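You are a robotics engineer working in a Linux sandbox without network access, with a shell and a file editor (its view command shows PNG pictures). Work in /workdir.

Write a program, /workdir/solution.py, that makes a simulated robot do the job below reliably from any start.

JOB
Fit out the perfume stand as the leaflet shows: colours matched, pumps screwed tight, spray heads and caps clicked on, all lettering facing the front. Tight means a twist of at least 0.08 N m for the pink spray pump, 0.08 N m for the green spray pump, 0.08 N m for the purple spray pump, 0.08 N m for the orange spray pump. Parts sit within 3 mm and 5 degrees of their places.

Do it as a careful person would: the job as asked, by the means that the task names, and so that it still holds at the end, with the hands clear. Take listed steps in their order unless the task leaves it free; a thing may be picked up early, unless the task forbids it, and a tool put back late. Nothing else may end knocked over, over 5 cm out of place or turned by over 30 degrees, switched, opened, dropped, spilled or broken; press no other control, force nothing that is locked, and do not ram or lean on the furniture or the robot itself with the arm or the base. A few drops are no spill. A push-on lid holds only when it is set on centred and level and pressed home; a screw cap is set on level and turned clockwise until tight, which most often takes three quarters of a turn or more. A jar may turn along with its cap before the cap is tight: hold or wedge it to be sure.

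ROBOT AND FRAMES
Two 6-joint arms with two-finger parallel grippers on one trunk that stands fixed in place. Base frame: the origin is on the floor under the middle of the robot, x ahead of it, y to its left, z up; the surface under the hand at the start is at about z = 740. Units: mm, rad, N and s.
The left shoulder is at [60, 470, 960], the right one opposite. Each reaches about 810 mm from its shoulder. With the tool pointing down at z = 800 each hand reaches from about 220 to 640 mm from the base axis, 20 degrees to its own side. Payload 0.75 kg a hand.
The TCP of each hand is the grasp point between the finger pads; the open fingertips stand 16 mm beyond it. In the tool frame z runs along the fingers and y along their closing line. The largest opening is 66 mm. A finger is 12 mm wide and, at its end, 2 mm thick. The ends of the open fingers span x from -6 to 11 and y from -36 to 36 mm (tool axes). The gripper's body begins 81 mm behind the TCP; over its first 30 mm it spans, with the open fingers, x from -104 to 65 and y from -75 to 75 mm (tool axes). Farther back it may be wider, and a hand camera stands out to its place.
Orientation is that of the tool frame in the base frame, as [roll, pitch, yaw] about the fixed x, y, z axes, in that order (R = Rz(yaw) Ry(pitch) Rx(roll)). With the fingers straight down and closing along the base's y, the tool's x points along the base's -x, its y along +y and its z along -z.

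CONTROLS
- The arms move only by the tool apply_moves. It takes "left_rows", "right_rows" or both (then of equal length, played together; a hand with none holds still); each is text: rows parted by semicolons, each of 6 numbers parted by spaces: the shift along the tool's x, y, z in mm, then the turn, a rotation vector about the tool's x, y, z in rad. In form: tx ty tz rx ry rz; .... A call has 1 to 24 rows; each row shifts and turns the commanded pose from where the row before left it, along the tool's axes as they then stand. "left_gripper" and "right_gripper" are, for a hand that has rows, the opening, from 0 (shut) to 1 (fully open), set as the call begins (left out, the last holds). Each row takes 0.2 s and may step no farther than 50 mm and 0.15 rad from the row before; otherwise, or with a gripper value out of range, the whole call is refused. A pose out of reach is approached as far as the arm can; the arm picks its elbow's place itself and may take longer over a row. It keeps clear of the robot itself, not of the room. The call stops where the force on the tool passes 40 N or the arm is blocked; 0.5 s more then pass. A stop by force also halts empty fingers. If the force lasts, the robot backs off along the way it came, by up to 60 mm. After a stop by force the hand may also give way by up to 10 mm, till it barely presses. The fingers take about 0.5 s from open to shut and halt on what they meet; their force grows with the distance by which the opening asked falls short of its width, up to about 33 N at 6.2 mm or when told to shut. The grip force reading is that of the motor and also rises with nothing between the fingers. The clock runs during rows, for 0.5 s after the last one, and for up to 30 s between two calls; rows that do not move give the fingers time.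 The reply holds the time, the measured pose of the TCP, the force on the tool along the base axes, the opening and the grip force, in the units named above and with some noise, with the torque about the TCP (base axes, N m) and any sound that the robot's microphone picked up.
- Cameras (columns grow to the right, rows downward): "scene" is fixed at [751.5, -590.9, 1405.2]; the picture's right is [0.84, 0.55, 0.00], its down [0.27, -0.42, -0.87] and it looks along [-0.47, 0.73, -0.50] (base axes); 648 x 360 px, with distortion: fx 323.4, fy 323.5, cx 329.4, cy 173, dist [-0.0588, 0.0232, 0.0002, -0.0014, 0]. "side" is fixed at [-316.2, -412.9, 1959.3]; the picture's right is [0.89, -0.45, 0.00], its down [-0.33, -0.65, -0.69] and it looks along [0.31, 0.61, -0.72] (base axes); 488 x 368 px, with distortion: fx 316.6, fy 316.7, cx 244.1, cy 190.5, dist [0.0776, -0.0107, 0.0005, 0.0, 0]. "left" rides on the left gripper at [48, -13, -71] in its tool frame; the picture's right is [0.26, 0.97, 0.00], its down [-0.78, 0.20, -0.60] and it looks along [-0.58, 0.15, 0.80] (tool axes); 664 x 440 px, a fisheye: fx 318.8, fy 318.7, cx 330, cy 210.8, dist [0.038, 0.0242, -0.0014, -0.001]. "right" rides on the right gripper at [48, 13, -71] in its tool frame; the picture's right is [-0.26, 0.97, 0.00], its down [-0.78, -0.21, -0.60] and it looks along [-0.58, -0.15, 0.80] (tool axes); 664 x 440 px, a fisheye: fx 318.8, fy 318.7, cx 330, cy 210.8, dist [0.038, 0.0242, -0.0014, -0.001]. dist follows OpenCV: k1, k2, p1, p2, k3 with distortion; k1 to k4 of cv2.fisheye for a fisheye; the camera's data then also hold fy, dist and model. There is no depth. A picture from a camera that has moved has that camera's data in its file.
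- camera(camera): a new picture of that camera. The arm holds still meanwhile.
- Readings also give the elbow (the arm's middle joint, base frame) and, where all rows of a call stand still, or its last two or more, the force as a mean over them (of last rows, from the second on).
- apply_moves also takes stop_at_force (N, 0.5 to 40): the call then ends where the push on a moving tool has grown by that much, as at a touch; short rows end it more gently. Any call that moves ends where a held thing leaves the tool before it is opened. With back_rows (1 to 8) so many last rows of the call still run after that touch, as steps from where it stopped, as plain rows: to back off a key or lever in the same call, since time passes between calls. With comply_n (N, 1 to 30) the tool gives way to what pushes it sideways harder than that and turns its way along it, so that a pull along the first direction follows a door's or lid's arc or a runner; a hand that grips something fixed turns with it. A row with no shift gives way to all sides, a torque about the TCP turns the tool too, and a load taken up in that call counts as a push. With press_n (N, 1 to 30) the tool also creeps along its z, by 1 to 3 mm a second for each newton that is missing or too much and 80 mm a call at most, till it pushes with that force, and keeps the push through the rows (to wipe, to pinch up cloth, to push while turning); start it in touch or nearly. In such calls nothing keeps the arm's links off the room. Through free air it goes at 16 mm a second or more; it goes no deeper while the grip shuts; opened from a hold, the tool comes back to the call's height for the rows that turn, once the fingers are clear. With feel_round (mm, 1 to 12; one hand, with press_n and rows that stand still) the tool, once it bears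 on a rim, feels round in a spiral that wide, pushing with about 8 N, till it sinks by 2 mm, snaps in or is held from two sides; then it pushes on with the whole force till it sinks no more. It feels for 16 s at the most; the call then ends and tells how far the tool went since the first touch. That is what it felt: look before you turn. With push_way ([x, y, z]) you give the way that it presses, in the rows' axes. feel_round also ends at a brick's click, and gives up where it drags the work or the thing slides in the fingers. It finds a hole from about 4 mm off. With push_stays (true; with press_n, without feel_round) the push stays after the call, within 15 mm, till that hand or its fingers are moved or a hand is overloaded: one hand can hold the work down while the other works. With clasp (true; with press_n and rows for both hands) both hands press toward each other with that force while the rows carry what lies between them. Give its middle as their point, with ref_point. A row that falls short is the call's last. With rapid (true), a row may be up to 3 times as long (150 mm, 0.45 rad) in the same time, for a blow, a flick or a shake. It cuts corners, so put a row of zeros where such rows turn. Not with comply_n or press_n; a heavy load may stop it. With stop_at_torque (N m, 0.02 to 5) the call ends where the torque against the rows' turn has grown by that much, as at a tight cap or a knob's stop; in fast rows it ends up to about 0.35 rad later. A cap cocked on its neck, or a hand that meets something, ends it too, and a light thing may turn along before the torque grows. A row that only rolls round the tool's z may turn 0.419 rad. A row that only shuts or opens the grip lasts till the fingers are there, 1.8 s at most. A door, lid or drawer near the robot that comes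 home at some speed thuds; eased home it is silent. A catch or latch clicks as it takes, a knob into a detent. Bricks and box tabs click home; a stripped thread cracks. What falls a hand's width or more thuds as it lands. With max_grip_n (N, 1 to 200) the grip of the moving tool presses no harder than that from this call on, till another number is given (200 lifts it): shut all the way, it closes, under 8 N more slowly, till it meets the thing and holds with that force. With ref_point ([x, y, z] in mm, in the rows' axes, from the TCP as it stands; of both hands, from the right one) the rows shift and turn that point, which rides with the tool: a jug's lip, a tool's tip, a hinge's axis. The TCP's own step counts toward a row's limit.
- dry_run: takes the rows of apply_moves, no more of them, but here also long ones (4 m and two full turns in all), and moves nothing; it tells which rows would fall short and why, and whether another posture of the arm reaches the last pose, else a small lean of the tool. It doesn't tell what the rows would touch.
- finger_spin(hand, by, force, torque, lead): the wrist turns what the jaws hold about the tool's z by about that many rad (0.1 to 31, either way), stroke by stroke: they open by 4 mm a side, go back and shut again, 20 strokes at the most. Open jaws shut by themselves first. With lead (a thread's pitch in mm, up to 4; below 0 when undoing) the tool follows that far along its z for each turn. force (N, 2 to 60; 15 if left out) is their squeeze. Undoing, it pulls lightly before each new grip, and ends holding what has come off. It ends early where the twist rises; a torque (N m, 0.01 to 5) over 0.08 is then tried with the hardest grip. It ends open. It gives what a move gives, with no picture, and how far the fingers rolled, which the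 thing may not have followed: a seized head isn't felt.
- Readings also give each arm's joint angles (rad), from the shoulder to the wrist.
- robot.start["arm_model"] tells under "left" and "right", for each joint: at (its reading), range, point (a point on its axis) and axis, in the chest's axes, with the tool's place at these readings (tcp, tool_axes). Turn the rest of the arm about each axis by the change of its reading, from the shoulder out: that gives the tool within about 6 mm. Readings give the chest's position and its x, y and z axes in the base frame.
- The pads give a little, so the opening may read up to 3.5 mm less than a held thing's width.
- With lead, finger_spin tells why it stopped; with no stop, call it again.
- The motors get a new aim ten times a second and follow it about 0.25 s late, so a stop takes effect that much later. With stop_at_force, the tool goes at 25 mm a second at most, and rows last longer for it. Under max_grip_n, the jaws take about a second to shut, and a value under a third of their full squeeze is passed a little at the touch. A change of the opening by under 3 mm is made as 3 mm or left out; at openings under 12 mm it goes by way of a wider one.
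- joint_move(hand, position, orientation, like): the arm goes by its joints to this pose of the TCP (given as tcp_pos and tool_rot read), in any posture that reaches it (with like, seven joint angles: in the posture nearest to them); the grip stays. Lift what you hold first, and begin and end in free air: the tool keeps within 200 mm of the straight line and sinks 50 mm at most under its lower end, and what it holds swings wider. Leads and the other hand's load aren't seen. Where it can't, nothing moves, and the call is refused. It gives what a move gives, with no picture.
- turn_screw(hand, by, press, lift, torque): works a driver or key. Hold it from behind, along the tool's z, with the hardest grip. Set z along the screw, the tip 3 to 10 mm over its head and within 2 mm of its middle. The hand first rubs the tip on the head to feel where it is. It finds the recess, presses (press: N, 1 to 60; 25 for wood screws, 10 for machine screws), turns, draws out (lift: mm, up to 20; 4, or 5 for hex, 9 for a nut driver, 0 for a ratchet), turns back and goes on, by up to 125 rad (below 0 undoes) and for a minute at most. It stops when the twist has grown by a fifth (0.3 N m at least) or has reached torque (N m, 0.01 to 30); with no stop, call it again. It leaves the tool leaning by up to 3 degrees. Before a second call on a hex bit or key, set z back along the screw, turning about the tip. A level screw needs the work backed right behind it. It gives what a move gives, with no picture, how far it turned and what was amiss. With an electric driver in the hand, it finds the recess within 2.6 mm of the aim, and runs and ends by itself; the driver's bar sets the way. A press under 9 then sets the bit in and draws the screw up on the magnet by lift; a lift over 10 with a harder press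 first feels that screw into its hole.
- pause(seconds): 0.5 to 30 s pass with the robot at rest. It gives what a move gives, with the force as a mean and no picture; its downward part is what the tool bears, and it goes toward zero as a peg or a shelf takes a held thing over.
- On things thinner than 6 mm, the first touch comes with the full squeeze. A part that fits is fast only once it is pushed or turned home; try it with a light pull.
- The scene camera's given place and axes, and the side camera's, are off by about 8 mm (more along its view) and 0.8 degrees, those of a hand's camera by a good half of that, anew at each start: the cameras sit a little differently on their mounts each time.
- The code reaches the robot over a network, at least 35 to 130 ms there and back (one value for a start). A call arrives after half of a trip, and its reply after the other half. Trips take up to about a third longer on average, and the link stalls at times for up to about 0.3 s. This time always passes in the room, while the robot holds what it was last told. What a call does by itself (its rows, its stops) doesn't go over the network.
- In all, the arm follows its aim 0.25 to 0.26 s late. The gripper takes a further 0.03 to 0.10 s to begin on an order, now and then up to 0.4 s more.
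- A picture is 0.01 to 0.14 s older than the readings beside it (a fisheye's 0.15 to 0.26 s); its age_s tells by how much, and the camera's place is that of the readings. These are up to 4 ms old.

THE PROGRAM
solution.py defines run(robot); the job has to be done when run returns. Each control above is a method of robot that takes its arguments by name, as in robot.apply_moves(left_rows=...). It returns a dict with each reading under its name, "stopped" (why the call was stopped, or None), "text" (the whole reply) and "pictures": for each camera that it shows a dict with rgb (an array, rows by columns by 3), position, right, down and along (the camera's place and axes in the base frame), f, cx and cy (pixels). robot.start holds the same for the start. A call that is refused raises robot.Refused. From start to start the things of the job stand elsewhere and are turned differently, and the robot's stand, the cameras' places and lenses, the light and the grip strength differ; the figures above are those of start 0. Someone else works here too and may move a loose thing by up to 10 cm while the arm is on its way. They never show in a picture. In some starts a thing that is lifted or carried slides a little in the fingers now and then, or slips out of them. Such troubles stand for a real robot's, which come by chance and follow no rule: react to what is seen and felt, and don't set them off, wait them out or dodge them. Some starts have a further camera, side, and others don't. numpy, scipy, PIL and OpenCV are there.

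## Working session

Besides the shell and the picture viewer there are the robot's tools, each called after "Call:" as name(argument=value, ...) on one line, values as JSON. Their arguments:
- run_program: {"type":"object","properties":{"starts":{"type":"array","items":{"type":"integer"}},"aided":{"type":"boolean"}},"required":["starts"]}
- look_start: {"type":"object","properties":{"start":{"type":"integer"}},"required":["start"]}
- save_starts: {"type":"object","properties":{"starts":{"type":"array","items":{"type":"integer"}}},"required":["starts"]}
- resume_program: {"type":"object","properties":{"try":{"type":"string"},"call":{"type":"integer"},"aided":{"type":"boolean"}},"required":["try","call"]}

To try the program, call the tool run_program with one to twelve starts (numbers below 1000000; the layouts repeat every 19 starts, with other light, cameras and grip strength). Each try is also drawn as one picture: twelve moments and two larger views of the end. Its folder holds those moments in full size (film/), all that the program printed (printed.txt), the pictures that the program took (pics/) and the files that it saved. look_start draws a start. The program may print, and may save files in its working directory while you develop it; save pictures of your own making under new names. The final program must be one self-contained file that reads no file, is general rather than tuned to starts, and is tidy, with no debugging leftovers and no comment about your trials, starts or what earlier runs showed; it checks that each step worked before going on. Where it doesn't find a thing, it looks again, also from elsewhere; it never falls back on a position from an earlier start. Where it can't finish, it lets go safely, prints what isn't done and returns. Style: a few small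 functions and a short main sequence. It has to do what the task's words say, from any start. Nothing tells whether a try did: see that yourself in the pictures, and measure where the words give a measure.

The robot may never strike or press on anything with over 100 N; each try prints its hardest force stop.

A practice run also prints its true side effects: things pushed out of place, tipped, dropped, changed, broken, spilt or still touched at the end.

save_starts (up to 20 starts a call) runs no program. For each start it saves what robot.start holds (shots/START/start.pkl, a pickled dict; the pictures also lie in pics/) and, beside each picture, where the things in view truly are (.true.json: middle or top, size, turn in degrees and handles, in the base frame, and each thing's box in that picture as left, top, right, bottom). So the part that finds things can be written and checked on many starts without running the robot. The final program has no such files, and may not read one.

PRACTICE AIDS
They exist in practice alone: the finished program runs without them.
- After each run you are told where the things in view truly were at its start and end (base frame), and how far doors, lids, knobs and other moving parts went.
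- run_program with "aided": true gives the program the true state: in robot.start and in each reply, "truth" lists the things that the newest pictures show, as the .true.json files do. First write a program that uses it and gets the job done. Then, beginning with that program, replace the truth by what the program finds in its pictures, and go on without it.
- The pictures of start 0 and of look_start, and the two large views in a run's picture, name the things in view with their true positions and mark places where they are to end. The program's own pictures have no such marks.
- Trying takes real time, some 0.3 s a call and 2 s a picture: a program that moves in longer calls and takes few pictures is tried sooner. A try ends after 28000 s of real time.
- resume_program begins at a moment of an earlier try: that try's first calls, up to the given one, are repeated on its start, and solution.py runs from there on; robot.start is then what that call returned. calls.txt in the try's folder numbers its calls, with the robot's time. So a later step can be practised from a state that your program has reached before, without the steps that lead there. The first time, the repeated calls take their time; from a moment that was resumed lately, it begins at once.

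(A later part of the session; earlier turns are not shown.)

```bash
cd /workdir && sed -n 1501,1969p solution.py
```

```text
    def sharpness(slope):
        profiles = [np.log(view.from_above(carry(plate.pose @ frame(slope * Y), band))[0] + 10).mean(0) for view in views]
        return sum((np.diff(profile, axis=0) ** 2).sum() for profile in profiles)

    slope = max((0, 0.08, -0.08), key=sharpness)
    plate.pose = plate.pose @ frame(slope * Y, (-75 * slope, 0, 60 * abs(slope)))
    plate.fitted = not turn_right_way(views, plate, bench.solids(plate)) and not slope


# ---------------------------------------------------------------- carrying parts to their places

# A place: poses that are all the same to a part; how far above them it meets an opening and how far above them that
# guides it; and the forces that push it home. More than one force means that it has to click.
Place = collections.namedtuple('Place', 'poses entry guided forces')
SEATS = {'bottle': (0, 20, 20, [3]), 'pump': (63, 55, 18, [2]), 'head': (77.7, 6.5, 6.5, [9, 14, 19]),
         'cap': (59.9, 32, 13, [9, 14, 19]), 'plate': (-9, 27.7, 0, [3])}
NUDGES = ((0, 0), (0, 0), (0.8, 0.3), (-0.8, -0.3), (1.3, -0.5))
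THREAD, PITCH, TIGHT = 3 * np.pi, 3.2, 0.12
PLATE_TIP = rad(11)
BRUSH = 9.0  # The slot lies so near the caps that the usual margin round the hand has to be given up there.


def spun(part, pose, rolls=(0, -10, 10)):
    """The poses that differ from this one only by a turn that does not matter."""
    if part.kind not in ROUND:
        return [pose]
    if abs(pose[2, 2]) > 0.97:
        return [pose @ frame(rad(spin) * Z) for spin in range(0, 360, 15)]
    return [pose @ frame((np.arctan2(-pose[2, 0], pose[2, 1]) + roll) * Z) for roll in rad(rolls)]


def tipping(side):
    """The name plate goes in corner first. It is held near its upper end, and pivots there until it is level."""
    pivot = shift(side * PLATE_ASIDE, 0, HANDLES['plate'][0].height)
    return pivot @ frame(-side * PLATE_TIP * Y) @ inv(pivot)


def seat_of(bench, part):
    """Where a part belongs: in the stand, or on the bottle of its colour."""
    height, *way = SEATS[part.kind]
    base = bench.stand @ (shift(*SLOT) if part.kind == 'plate' else POCKET[part.colour])
    if part.kind in ROUND and bench.parts['bottle', part.colour].fitted:
        base = bench.parts['bottle', part.colour].pose
    pose = base @ shift(z=height)
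    return Place([pose @ tipping(side) for side in (1, -1)] if part.kind == 'plate' else spun(part, pose), *way)


def resting_poses(part, spots):
    """Poses of a part on bare spots of the table. The long name plate reaches from one spot to another."""
    if part.kind in PLATE_FORMS:
        return [frame(np.arctan2(*(b - a)[1::-1]) * Z, (a + b) / 2)
                for a, b in itertools.permutations(spots, 2) if 65 < norm(b - a) < 100]
    yaws, middle = rad(np.arange(0, 360, 30)), part.body.mean(0) * Z
    standing = [frame(yaw * Z) for yaw in {'bottle': yaws, 'pump': []}.get(part.kind, [0])]
    standing += [frame(np.pi * X)] if part.pose[2, 2] < -0.5 else []
    side_up = np.round(np.arctan2(part.pose[2, 0], part.pose[2, 1]) / (np.pi / 2)) * np.pi / 2
    lying = [frame(yaw * Z) @ frame(rad(100.5 if part.kind == 'pump' else 90) * X) @ frame(side_up * Z) for yaw in yaws
             if part.kind == 'pump' or part.pose[2, 2] < 0.5]
    return [shift(*spot - carry(turn, middle) * [1, 1, 0] - carry(turn, part.corners)[:, 2].min() * Z) @ turn
            for spot in spots for turn in standing + lying]


def rests_for(bench, part, room):
    """Places to set a part down in between: on the bare table, or in or on the rack.

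    On top of the rack, a hand can lean far enough to stand a head or a cap up, or to lay it down if it is upside down.
    """
    poses = [pose for pose in resting_poses(part, bench.bare)
             if room.gap(room.wide, shift(z=TRAY_TOP + 8), carry(pose, part.corners[::3]) * [1, 1, 0]) > 0]
    if part.kind in CLICKING and part.pose[2, 2] < 0.5:
        perches = [a + 22 * unit(b - a) for a, b in itertools.permutations(bench.holes, 2) if norm(b - a) < 100]
        poses += [pose for pose in resting_poses(part, perches)
                  if pose[2, 2] > part.pose[2, 2] + 0.5 and room.gap(room.tight, pose, part.corners) > -5]
    rests = [Place(spun(part, pose), 0, 0, [5 if part.kind == 'plate' else 2]) for pose in poses]
    holes = [hole for hole in bench.holes if part.kind == 'pump' and room.gap(room.tight, shift(*hole), 5 * RING) > -5
             and (part is bench.held or norm(hole - part.pose[:3, 3]) > 15)]
    return rests + [Place(spun(part, shift(*hole)), 48, 11, [2]) for hole in holes]


def place_costs(arms, part, handle, grasps, place, room):
    """For each arm and grasp, the cost at each of a place's poses.

    A hand that leans far seldom gets a part to click, and sees little of a seat. After a mishap it keeps more upright.
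    """
    poses, opening = np.array(place.poses), handle.width + 2 * handle.spare
    level = carry(poses[0], part.body)[:, 2].min() + 0.3
    tools = (poses[None] @ grasps[:, None]).reshape(-1, 4, 4)
    costs = hand_costs(arms, tools, room, opening, level, max(place.entry + 25, 50))
    limits = [45, 56] * (len(place.forces) > 1) + [37] * bool(part.mishaps and place.entry and part.kind != 'pump')
    return (costs + 10 * (-tools[:, 2, 2, None] < np.cos(rad(limits))).sum(1)).reshape(len(arms), len(grasps), -1)


def plan(bench, part):
    """The arm, the grasp and the place for the next move of a part, or None. After mishaps, chance helps to choose others."""
    handles, back = HANDLES[part.kind], BRUSH * bench.stand[:3, 1] * (part.kind == 'plate')
    room = Room(bench.floor - 4, bench.furniture() + [solid + back for solid in bench.solids(part)])
    grasps, extras = map(np.array, zip(*(grasps_of(part.kind, handle) for handle in handles)))
    extras = extras[:, None] + np.random.default_rng(part.moves).uniform(0, 0.6 * min(part.mishaps, 3), (2, extras.shape[1]))

    def costs(place):
        return np.array([place_costs(bench.arms, part, *way, place, room) for way in zip(handles, grasps)])

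    start = Place(spun(part, part.pose, range(-40, 41, 10)), 48 * (part.kind == 'pump' and part.pose[2, 2] > 0.9), 0, [])
    index, goal = first_leg(lambda place: (costs(place).min(-1) + extras / 2).ravel(),
                            start, start if part.kind == 'slab' else seat_of(bench, part), rests_for(bench, part, room))
    if goal is None:
        return None
    i, j, k = np.unravel_index(index, extras.shape)
    part.pose, pose = (place.poses[costs(place)[i, j, k].argmin()] for place in (start, goal))
    part.handle = handles[i]
    return bench.arms[j], grasps[i, k], goal._replace(poses=[pose])


def reach_round(bench, arm, tool, part):
    """Lowers the open fingers round a part."""
    opening, slack = part.handle.width + 2 * part.handle.spare, 1.8 if part.kind == 'bottle' else 1
    bench.move(arm, shift(z=bench.clearance(tool, max(opening, arm.opening), 20)) @ tool, opening, rest=1)
    for _ in range(4):
        miss = arm.descend(tool, part.handle.depth * Z, 1.3)
        if norm(miss[:2]) < 2.5 * slack and abs(miss[2]) < 2.2 * slack:
            return
        if miss[2] > 7.5:
            break
        bench.rise(arm, 30)
    raise Blocked('the %s hand did not get to its place' % arm.side)


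def squeeze(arm, part, force):
    arm.grip(0, 6, max_grip_n=force)
    if not -2.5 < arm.opening - part.handle.width < 1.5:
        if part.kind in PLATE_FORMS:
            lose(part, 'does not lie as it seemed to')
        raise Trouble('the fingers did not close well on the ' + part.name)


def hold_of(arm, pose, grasp):
    """A part's pose in the hand that has closed on it. The fingers centre it and turn it square to themselves."""
    off = inv(arm.tool()) @ pose @ grasp
    return frame(turn_of(off) * Y, off[:3, 3] * [1, 0, 1]) @ inv(grasp)


def pick(bench, arm, part, grasp):
    """Takes a part and lifts it clear."""
    views = bench.look_along(arm, part.pose @ grasp, carry(part.pose, part.body))
    if locate(bench, part, views) or any(other.pose is None and not other.searches for other in bench.parts.values()):
        raise Trouble('things are not as they seemed')
    reach_round(bench, arm, part.pose @ grasp, part)
    if part.kind == 'slab':  # Its edges are so low that the fingertips have to touch what it lies on.
        arm.push(arm.tool()[2, 3] - part.handle.height, 3)
    squeeze(arm, part, part.handle.force)
    bench.held, bench.hold, bench.slid = part, hold_of(arm, part.pose, grasp), False
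    bench.rise(arm)


def let_go(bench, arm):
    part = bench.held
    arm.relax()
    bench.held, part.pose = None, part.pose if part.fitted else arm.tool() @ bench.hold
    part.last, part.inspected = part.pose, False
    arm.grip(part.handle.width + (3.6 if part.kind == 'plate' and part.fitted else 2 * part.handle.spare))
    bench.rise(arm, 45)


def lower(bench, arm, place):
    """Lowers the held part into a place and pushes it home. Gives its pose there, or None."""
    part, pose = bench.held, place.poses[0]
    for _ in range(2):
        tool = shift(z=place.entry + 2) @ pose @ inv(bench.hold)
        bench.move(arm, shift(z=max(bench.clearance(tool, arm.opening, 0) - 10, 25)) @ tool, rest=1)
        if measure_hold(bench, [bench.picture(arm)]) < 3:
            break
    heights, tool = carry(pose, part.corners)[:, 2], pose @ inv(bench.hold)
    tip = carry(bench.hold, part.corners[heights < heights.min() + 0.5].mean(0))
    miss = arm.descend(shift(z=place.entry + 2) @ tool, tip, 1 if place.entry else 3)
    if miss[2] > 7.5 or place.entry and norm(miss[:2]) > 2.5:
        return None
    return slot_in(bench, arm, place) if part.kind == 'plate' and place.entry else press_in(bench, arm, place, tip)


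def press_in(bench, arm, place, tip):
    """Goes straight on down. A pump that is nearly home is never drawn back, as it would take its bottle along."""
    pose, forces, clicks, snaps = place.poses[0], place.forces, len(place.forces) > 1, arm.snaps
    tool, last, home = pose @ inv(bench.hold), 4.5 if clicks else 2, 16 if bench.held.kind == 'pump' else 3
    try:
        for height in np.r_[np.arange(place.entry - 5, last + 3, -12), last] if place.entry else []:
            point = tip if height > place.guided else bench.hold[:3, 3]
            spot = carry(tool if height > place.guided - 6 else arm.tool(), point)
            short = arm.glide(point, np.r_[spot[:2], carry(tool, point)[2] + height])[2]
            if arm.snaps == snaps and short > (4.5 if clicks else 3) and height + short > home:
                forces = []
                break
        for force in forces:
            left = arm.push(tool[2, 3], force)
            if arm.snaps > snaps or not clicks and left < home:
                return pose
            if not -5 < left < 3:
                break
    except Blocked:
        if arm.snaps == snaps:
            raise
    arm.relax()
    return pose if arm.snaps > snaps else None


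def slot_in(bench, arm, place):
    """Wags the name plate's low corner down into the slot, feels that it is in, and levels the plate against the slot's end."""
    pose, side = place.poses[0], np.sign(place.poses[0][2, 0])
    tool, grip, ahead = pose @ inv(bench.hold), bench.held.handle.depth * Z, -side * unit(pose[:3, 0] * [1, 1, 0])
    path = arm.straight(shift(*(place.entry - 13) * Z + ahead) @ tool, 1)
    path[:, 5] += 0.016 * np.arcsin(np.sin(np.linspace(0, 4 * np.pi, len(path) + 1)[1:]))
    arm.follow(path)
    twists = [arm.roll(angle, 0.025) for angle in (0.04, -0.08, 0.04)]
    if twists[0] - twists[1] < 0.17:
        pivot, sunk = shift(*grip), max(place.entry - arm.tool()[2, 3] + tool[2, 3], 0)
        bench.hold = pivot @ frame(side * sunk / (60 + PLATE_ASIDE) * bench.hold[:3, 1]) @ inv(pivot) @ bench.hold
        return None
    with contextlib.suppress(Blocked):  # A stiff, outstretched arm is stopped by the slot's end.
        arm.glide(grip, carry(tool, grip) + 11 * Z + 5 * ahead)
        if any(arm.glide(grip, carry(tool, grip) + 3 * Z + press * ahead)[2] < 4.5 for press in (4, 7)):
            arm.push(tool[2, 3], place.forces[0])
    bench.hold = inv(arm.tool()) @ pose @ inv(tipping(side))
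    return arm.tool() @ bench.hold


def aim_off(part, tool, attempt):
    """How far to aim beside a seat. The camera sees a held head or cap a little too near, the more so from the side."""
    across = unit(tool[:3, 1] * [1, 1, 0])
    nearer = (0.4 + 1.4 * max(-tool[2, 0], 0)) * (part.kind in CLICKING)
    return np.add(NUDGES[attempt], (nearer, 0)) @ [np.cross(Z, across), across]


def seat(bench, arm, place):
    """Puts the held part into its seat, measuring the two afresh before each attempt."""
    part = bench.held
    for attempt in range(len(NUDGES)):
        before, tool = seat_of(bench, part).poses[0], place.poses[0] @ inv(bench.hold)
        views = bench.look_along(arm, shift(z=0.3 * place.entry) @ tool)
        if measure_hold(bench, views) == np.inf and attempt:
            break
        steady = measure_stand(bench, views)
        if steady and part.kind in ROUND:
            confirm_stack(bench, views, part.colour)
        place = place._replace(poses=[seat_of(bench, part).poses[0] @ inv(before) @ place.poses[0]])
        if not steady:
            continue
        nudge = aim_off(part, tool, attempt)
        pose = lower(bench, arm, place._replace(poses=[shift(*nudge) @ place.poses[0]]))
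        if pose is not None:
            part.pose, part.fitted, part.turned, part.tight = shift(*-nudge) @ pose, True, 0.0, False
            return let_go(bench, arm)
        arm.relax()
        bench.rise(arm)
    raise Trouble('the %s does not go into its seat' % part.name)


def set_down(bench, arm, place):
    """Sets the held part down at a rest. After several upsets, it is let go wherever it comes to bear on the table."""
    if lower(bench, arm, place) is None:
        if place.entry or bench.upsets < 2 and arm.tool()[2, 3] > (place.poses[0] @ inv(bench.hold))[2, 3] + 8:
            raise Trouble('the %s does not go into its rest' % bench.held.name)
    let_go(bench, arm)


def next_move(bench, part):
    """Plans a part's next move. Where there is none, a loose neighbour is set aside and the part is looked for anew."""
    inspect(bench, part)
    move = plan(bench, part)
    if move:
        return move
    gaps = {other: outside(other.solids(), carry(part.pose, part.body)).min() for other in bench.parts.values()
            if other is not part and other.kind in ('bottle', *CLICKING) and other.pose is not None and not other.fitted}
    for other in sorted(gaps, key=gaps.get):
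        move = gaps[other] < 35 and plan(bench, other)
        if move:
            pick(bench, move[0], other, move[1])
            put_aside(bench, move[0])
            break
    lose(part, 'cannot be carried to its place')


def transfer(bench, part):
    """Carries a part to its seat, or to a rest from which it gets there more easily."""
    arm, grasp, place = next_move(bench, part)
    final = any(np.allclose(place.poses[0], pose) for pose in seat_of(bench, part).poses)
    if not final:
        pick(bench, arm, part, grasp)
        set_down(bench, arm, place)
    elif bench.ready_for(part):
        pick(bench, arm, part, grasp)
        seat(bench, arm, place)
        check_seat(bench, arm, part)


def hand_over(bench, giver, taker):
    """The taker grips the faces of the slab that the giver holds by its edges. Only the hand that then has it stays out."""
    part, handle = bench.held, HANDLES['plate'][0]
    meeting = frame(np.pi * (giver.sign < 0) * Z, (330, 0, 980)) @ frame(-np.pi / 4 * X)
    bench.move(giver, meeting @ inv(bench.hold), rest=2)
    pose = giver.tool() @ bench.hold @ PLATE_IN_SLAB
    grasps, extras = grasps_of('plate', handle)
    gaps = norm((pose @ grasps - giver.tool())[:, :3, 3], axis=1)
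    grasp = grasps[np.argmin(10 * extras + abs(taker.solve(pose @ grasps)[:, 5]) - gaps / 30)]
    bench.out.add(taker)
    with contextlib.suppress(Trouble):
        taker.grip(20)
        taker.follow(route(taker, pose @ grasp @ shift(z=-50), bench.room(), OPEN))
        taker.line(pose @ grasp, 5)
        taker.grip(0, 6, max_grip_n=handle.force)
    free = giver if 0.5 < taker.opening < 4.5 else taker
    if free is giver:
        part.take_form('plate')
        part.handle, bench.hold = handle, hold_of(taker, pose, grasp)
    free.grip(36)
    free.line(free.tool() @ shift(z=-50))
    bench.park(free)
    if free is taker:
        raise Trouble('the name plate was not passed on')


def stand_up(bench, slab):
    """Gets a name plate that has fallen flat to stand on its edge."""
    giver, grasp, _ = next_move(bench, slab)
    taker = next(arm for arm in bench.arms if arm is not giver)
    pick(bench, giver, slab, grasp)
    hand_over(bench, giver, taker)
    put_aside(bench, taker)


def upright_grasp(bench, pump):
    """The arm and the tool pose that are most in line with a pump, with the wrist wound back. Mishaps bend the elbow more."""
    spot = carry(pump.pose, pump.handle.height * Z)
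    for lean in range(15):
        for arm in sorted(bench.arms, key=lambda arm: norm(arm.shoulder - spot) - 100 * (arm in bench.out)):
            joints = arm.solve(leaning(arm, spot, lean) @ down() @ shift(z=-pump.handle.depth))
            tool = arm.tool(np.r_[joints[:5], -2.7])
            if arm.reaches(tool, 0.1) and arm.reaches(shift(z=45) @ tool) and joints[2] > 0.52 + 0.07 * min(pump.mishaps, 3):
                return arm, tool
    raise Trouble('no hand can turn the ' + pump.name)


def stroke(arm, pump):
    """Turns a pump on with the hardest grip, following its thread. Gives the angle, and the mean twist near its end."""
    angle = np.clip(THREAD + 0.55 - pump.turned if pump.turned < THREAD else 0.7 * (pump.turned - THREAD), 0.55, 5.3)
    sink = np.clip(THREAD - pump.turned, 0, angle) * PITCH / 2 / np.pi
    squeeze(arm, pump, 200)
    begun = arm.joints[5]
    try:
        return angle, np.mean([arm.roll(angle - 0.34, 0.23, sink), arm.roll(0.17, 0.1), arm.roll(0.17, 0.1)])
    finally:
        share = (arm.joints[5] - begun) / angle
        pump.turned, pump.pose = pump.turned + share * angle, shift(z=-share * sink) @ pump.pose


def screw(bench, pump):
    """Turns a pump clockwise, stroke by stroke, until the fingers slip on it at their hardest grip."""
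    arm, tool = upright_grasp(bench, pump)
    grasp = shift(*-pump.pose[:3, 3]) @ tool @ shift(-PAD * (THREAD < pump.turned < THREAD + 1.5))
    views = bench.look_along(arm, tool @ frame(2.7 * Z))
    if not measure_stand(bench, views):
        raise Trouble('the stand has been moved')
    confirm_stack(bench, views, pump.colour)
    reach_round(bench, arm, shift(*pump.pose[:3, 3]) @ grasp, pump)
    while True:
        angle, twist = stroke(arm, pump)
        tool = shift(*pump.pose[:3, 3]) @ grasp
        pump.tight = pump.turned > THREAD and twist > TIGHT
        arm.grip(31)
        if pump.turned > THREAD:
            return bench.rise(arm, 45)
        arm.roll(-angle, 0.41)
        if norm(arm.tool()[:3, 3] - tool[:3, 3]) > 1.5:
            bench.rise(arm)
            reach_round(bench, arm, tool, pump)


def check_seat(bench, arm, part):
    """Looks at a part that has gone in without a click. A bottle with its label the wrong way counts as loose again."""
    if part.kind == 'plate':
        check_plate(bench, part)
    if part.kind == 'bottle':
        views = [bench.picture(arm)]
        if not measure_stack(bench, views, part.colour):
            views = bench.look_along(arm, shift(z=-30) @ arm.tool())
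            measure_stand(bench, views)
            confirm_stack(bench, views, part.colour)
        part.evidence = np.array([0.3, 0, 0, 0])  # Its label has to be seen afresh.
        turn_right_way(views, part, bench.solids(part))
        inspect(bench, part)
        part.fitted = part.pose[:3, 1] @ bench.stand[:3, 1] > 0.9


def put_aside(bench, arm):
    """Sets the held part down nearby. If it has slid deep between the fingers, their tips may come down first."""
    part, room, chance = bench.held, bench.room(), np.random.default_rng(bench.upsets)
    rests = rests_for(bench, part, room)
    for slid in (0, 5, 10, 20):
        grasp, options = inv(shift(z=slid) @ bench.hold)[None], []
        for place in rests:
            costs = place_costs([arm], part, part.handle, grasp, place, room)[0, 0]
            options += [(cost + norm(pose[:3, 3] - arm.tool()[:3, 3]) / 200 + (bench.upsets - 1) * chance.uniform(),
                         place._replace(poses=[pose])) for pose, cost in zip(place.poses, costs) if cost < np.inf]
        if options:
            return set_down(bench, arm, min(options, key=lambda option: option[0])[1])
    raise Trouble('there is no place to set the %s down' % part.name)


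def recover(bench):
    """Frees the hand after a mishap: it rises clear, and sets down what it still holds, which then has to be found anew."""
    for arm in list(bench.out) if bench.upsets else []:
        part = bench.held
        arm.relax()
        arm.grip(0 if part else arm.opening + 10, 5)
        if part and arm.opening < min(part.handle.width / 2, 2.5):
            part.pose, part.last, bench.held = None, arm.tool() @ bench.hold, None
        bench.rise(arm, np.clip(920 - arm.tool()[2, 3], 0, 30))
        if bench.held:
            put_aside(bench, arm)
            part.pose = None
    bench.upsets = 0


# ---------------------------------------------------------------- the job

def next_part(bench):
    """The part to work on, in the leaflet's order. One that gives trouble waits for the others of its kind.

    A pump that lies on its side is first laid in the open, while the empty stand leaves the hands more room.
    """
    left = [part for part in bench.parts.values() if not part.done() and part.mishaps < 8 and part.moves < 18]
    for part in left:
        if part.kind == 'pump' and part.moves == part.mishaps < 3 and part.pose is not None and part.pose[2, 2] < 0.5:
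            return part
    return min(filter(bench.ready_for, left), key=lambda part: (STEPS.index(part.kind), part.mishaps // 2), default=None)


def work_on(bench, part):
    recover(bench)
    search(bench, part)
    if part.pose is None:
        raise Trouble('the %s is not to be seen' % part.name)
    (screw if part.fitted else stand_up if part.kind == 'slab' else transfer)(bench, part)


def withdraw(bench):
    recover(bench)
    for arm in bench.arms:
        bench.park(arm)


def attempt(bench, step, *arguments):
    """Does a step, and tells whether it worked."""
    try:
        step(bench, *arguments)
        return True
    except (Trouble, bench.arms[0].robot.Refused, ValueError, IndexError, cv2.error) as trouble:
        print(trouble)
        bench.upsets += 1
        return False


def run(robot):
    bench = Bench(robot)
    surveyed = any(attempt(bench, survey) for _ in range(2))
    while surveyed and next_part(bench):
        part = next_part(bench)
        part.moves += 1
        part.mishaps += not attempt(bench, work_on, part)
    any(attempt(bench, withdraw) for _ in range(3))
    print('Not done:', ', '.join(part.name for part in bench.parts.values() if not part.done()) or 'nothing')
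```

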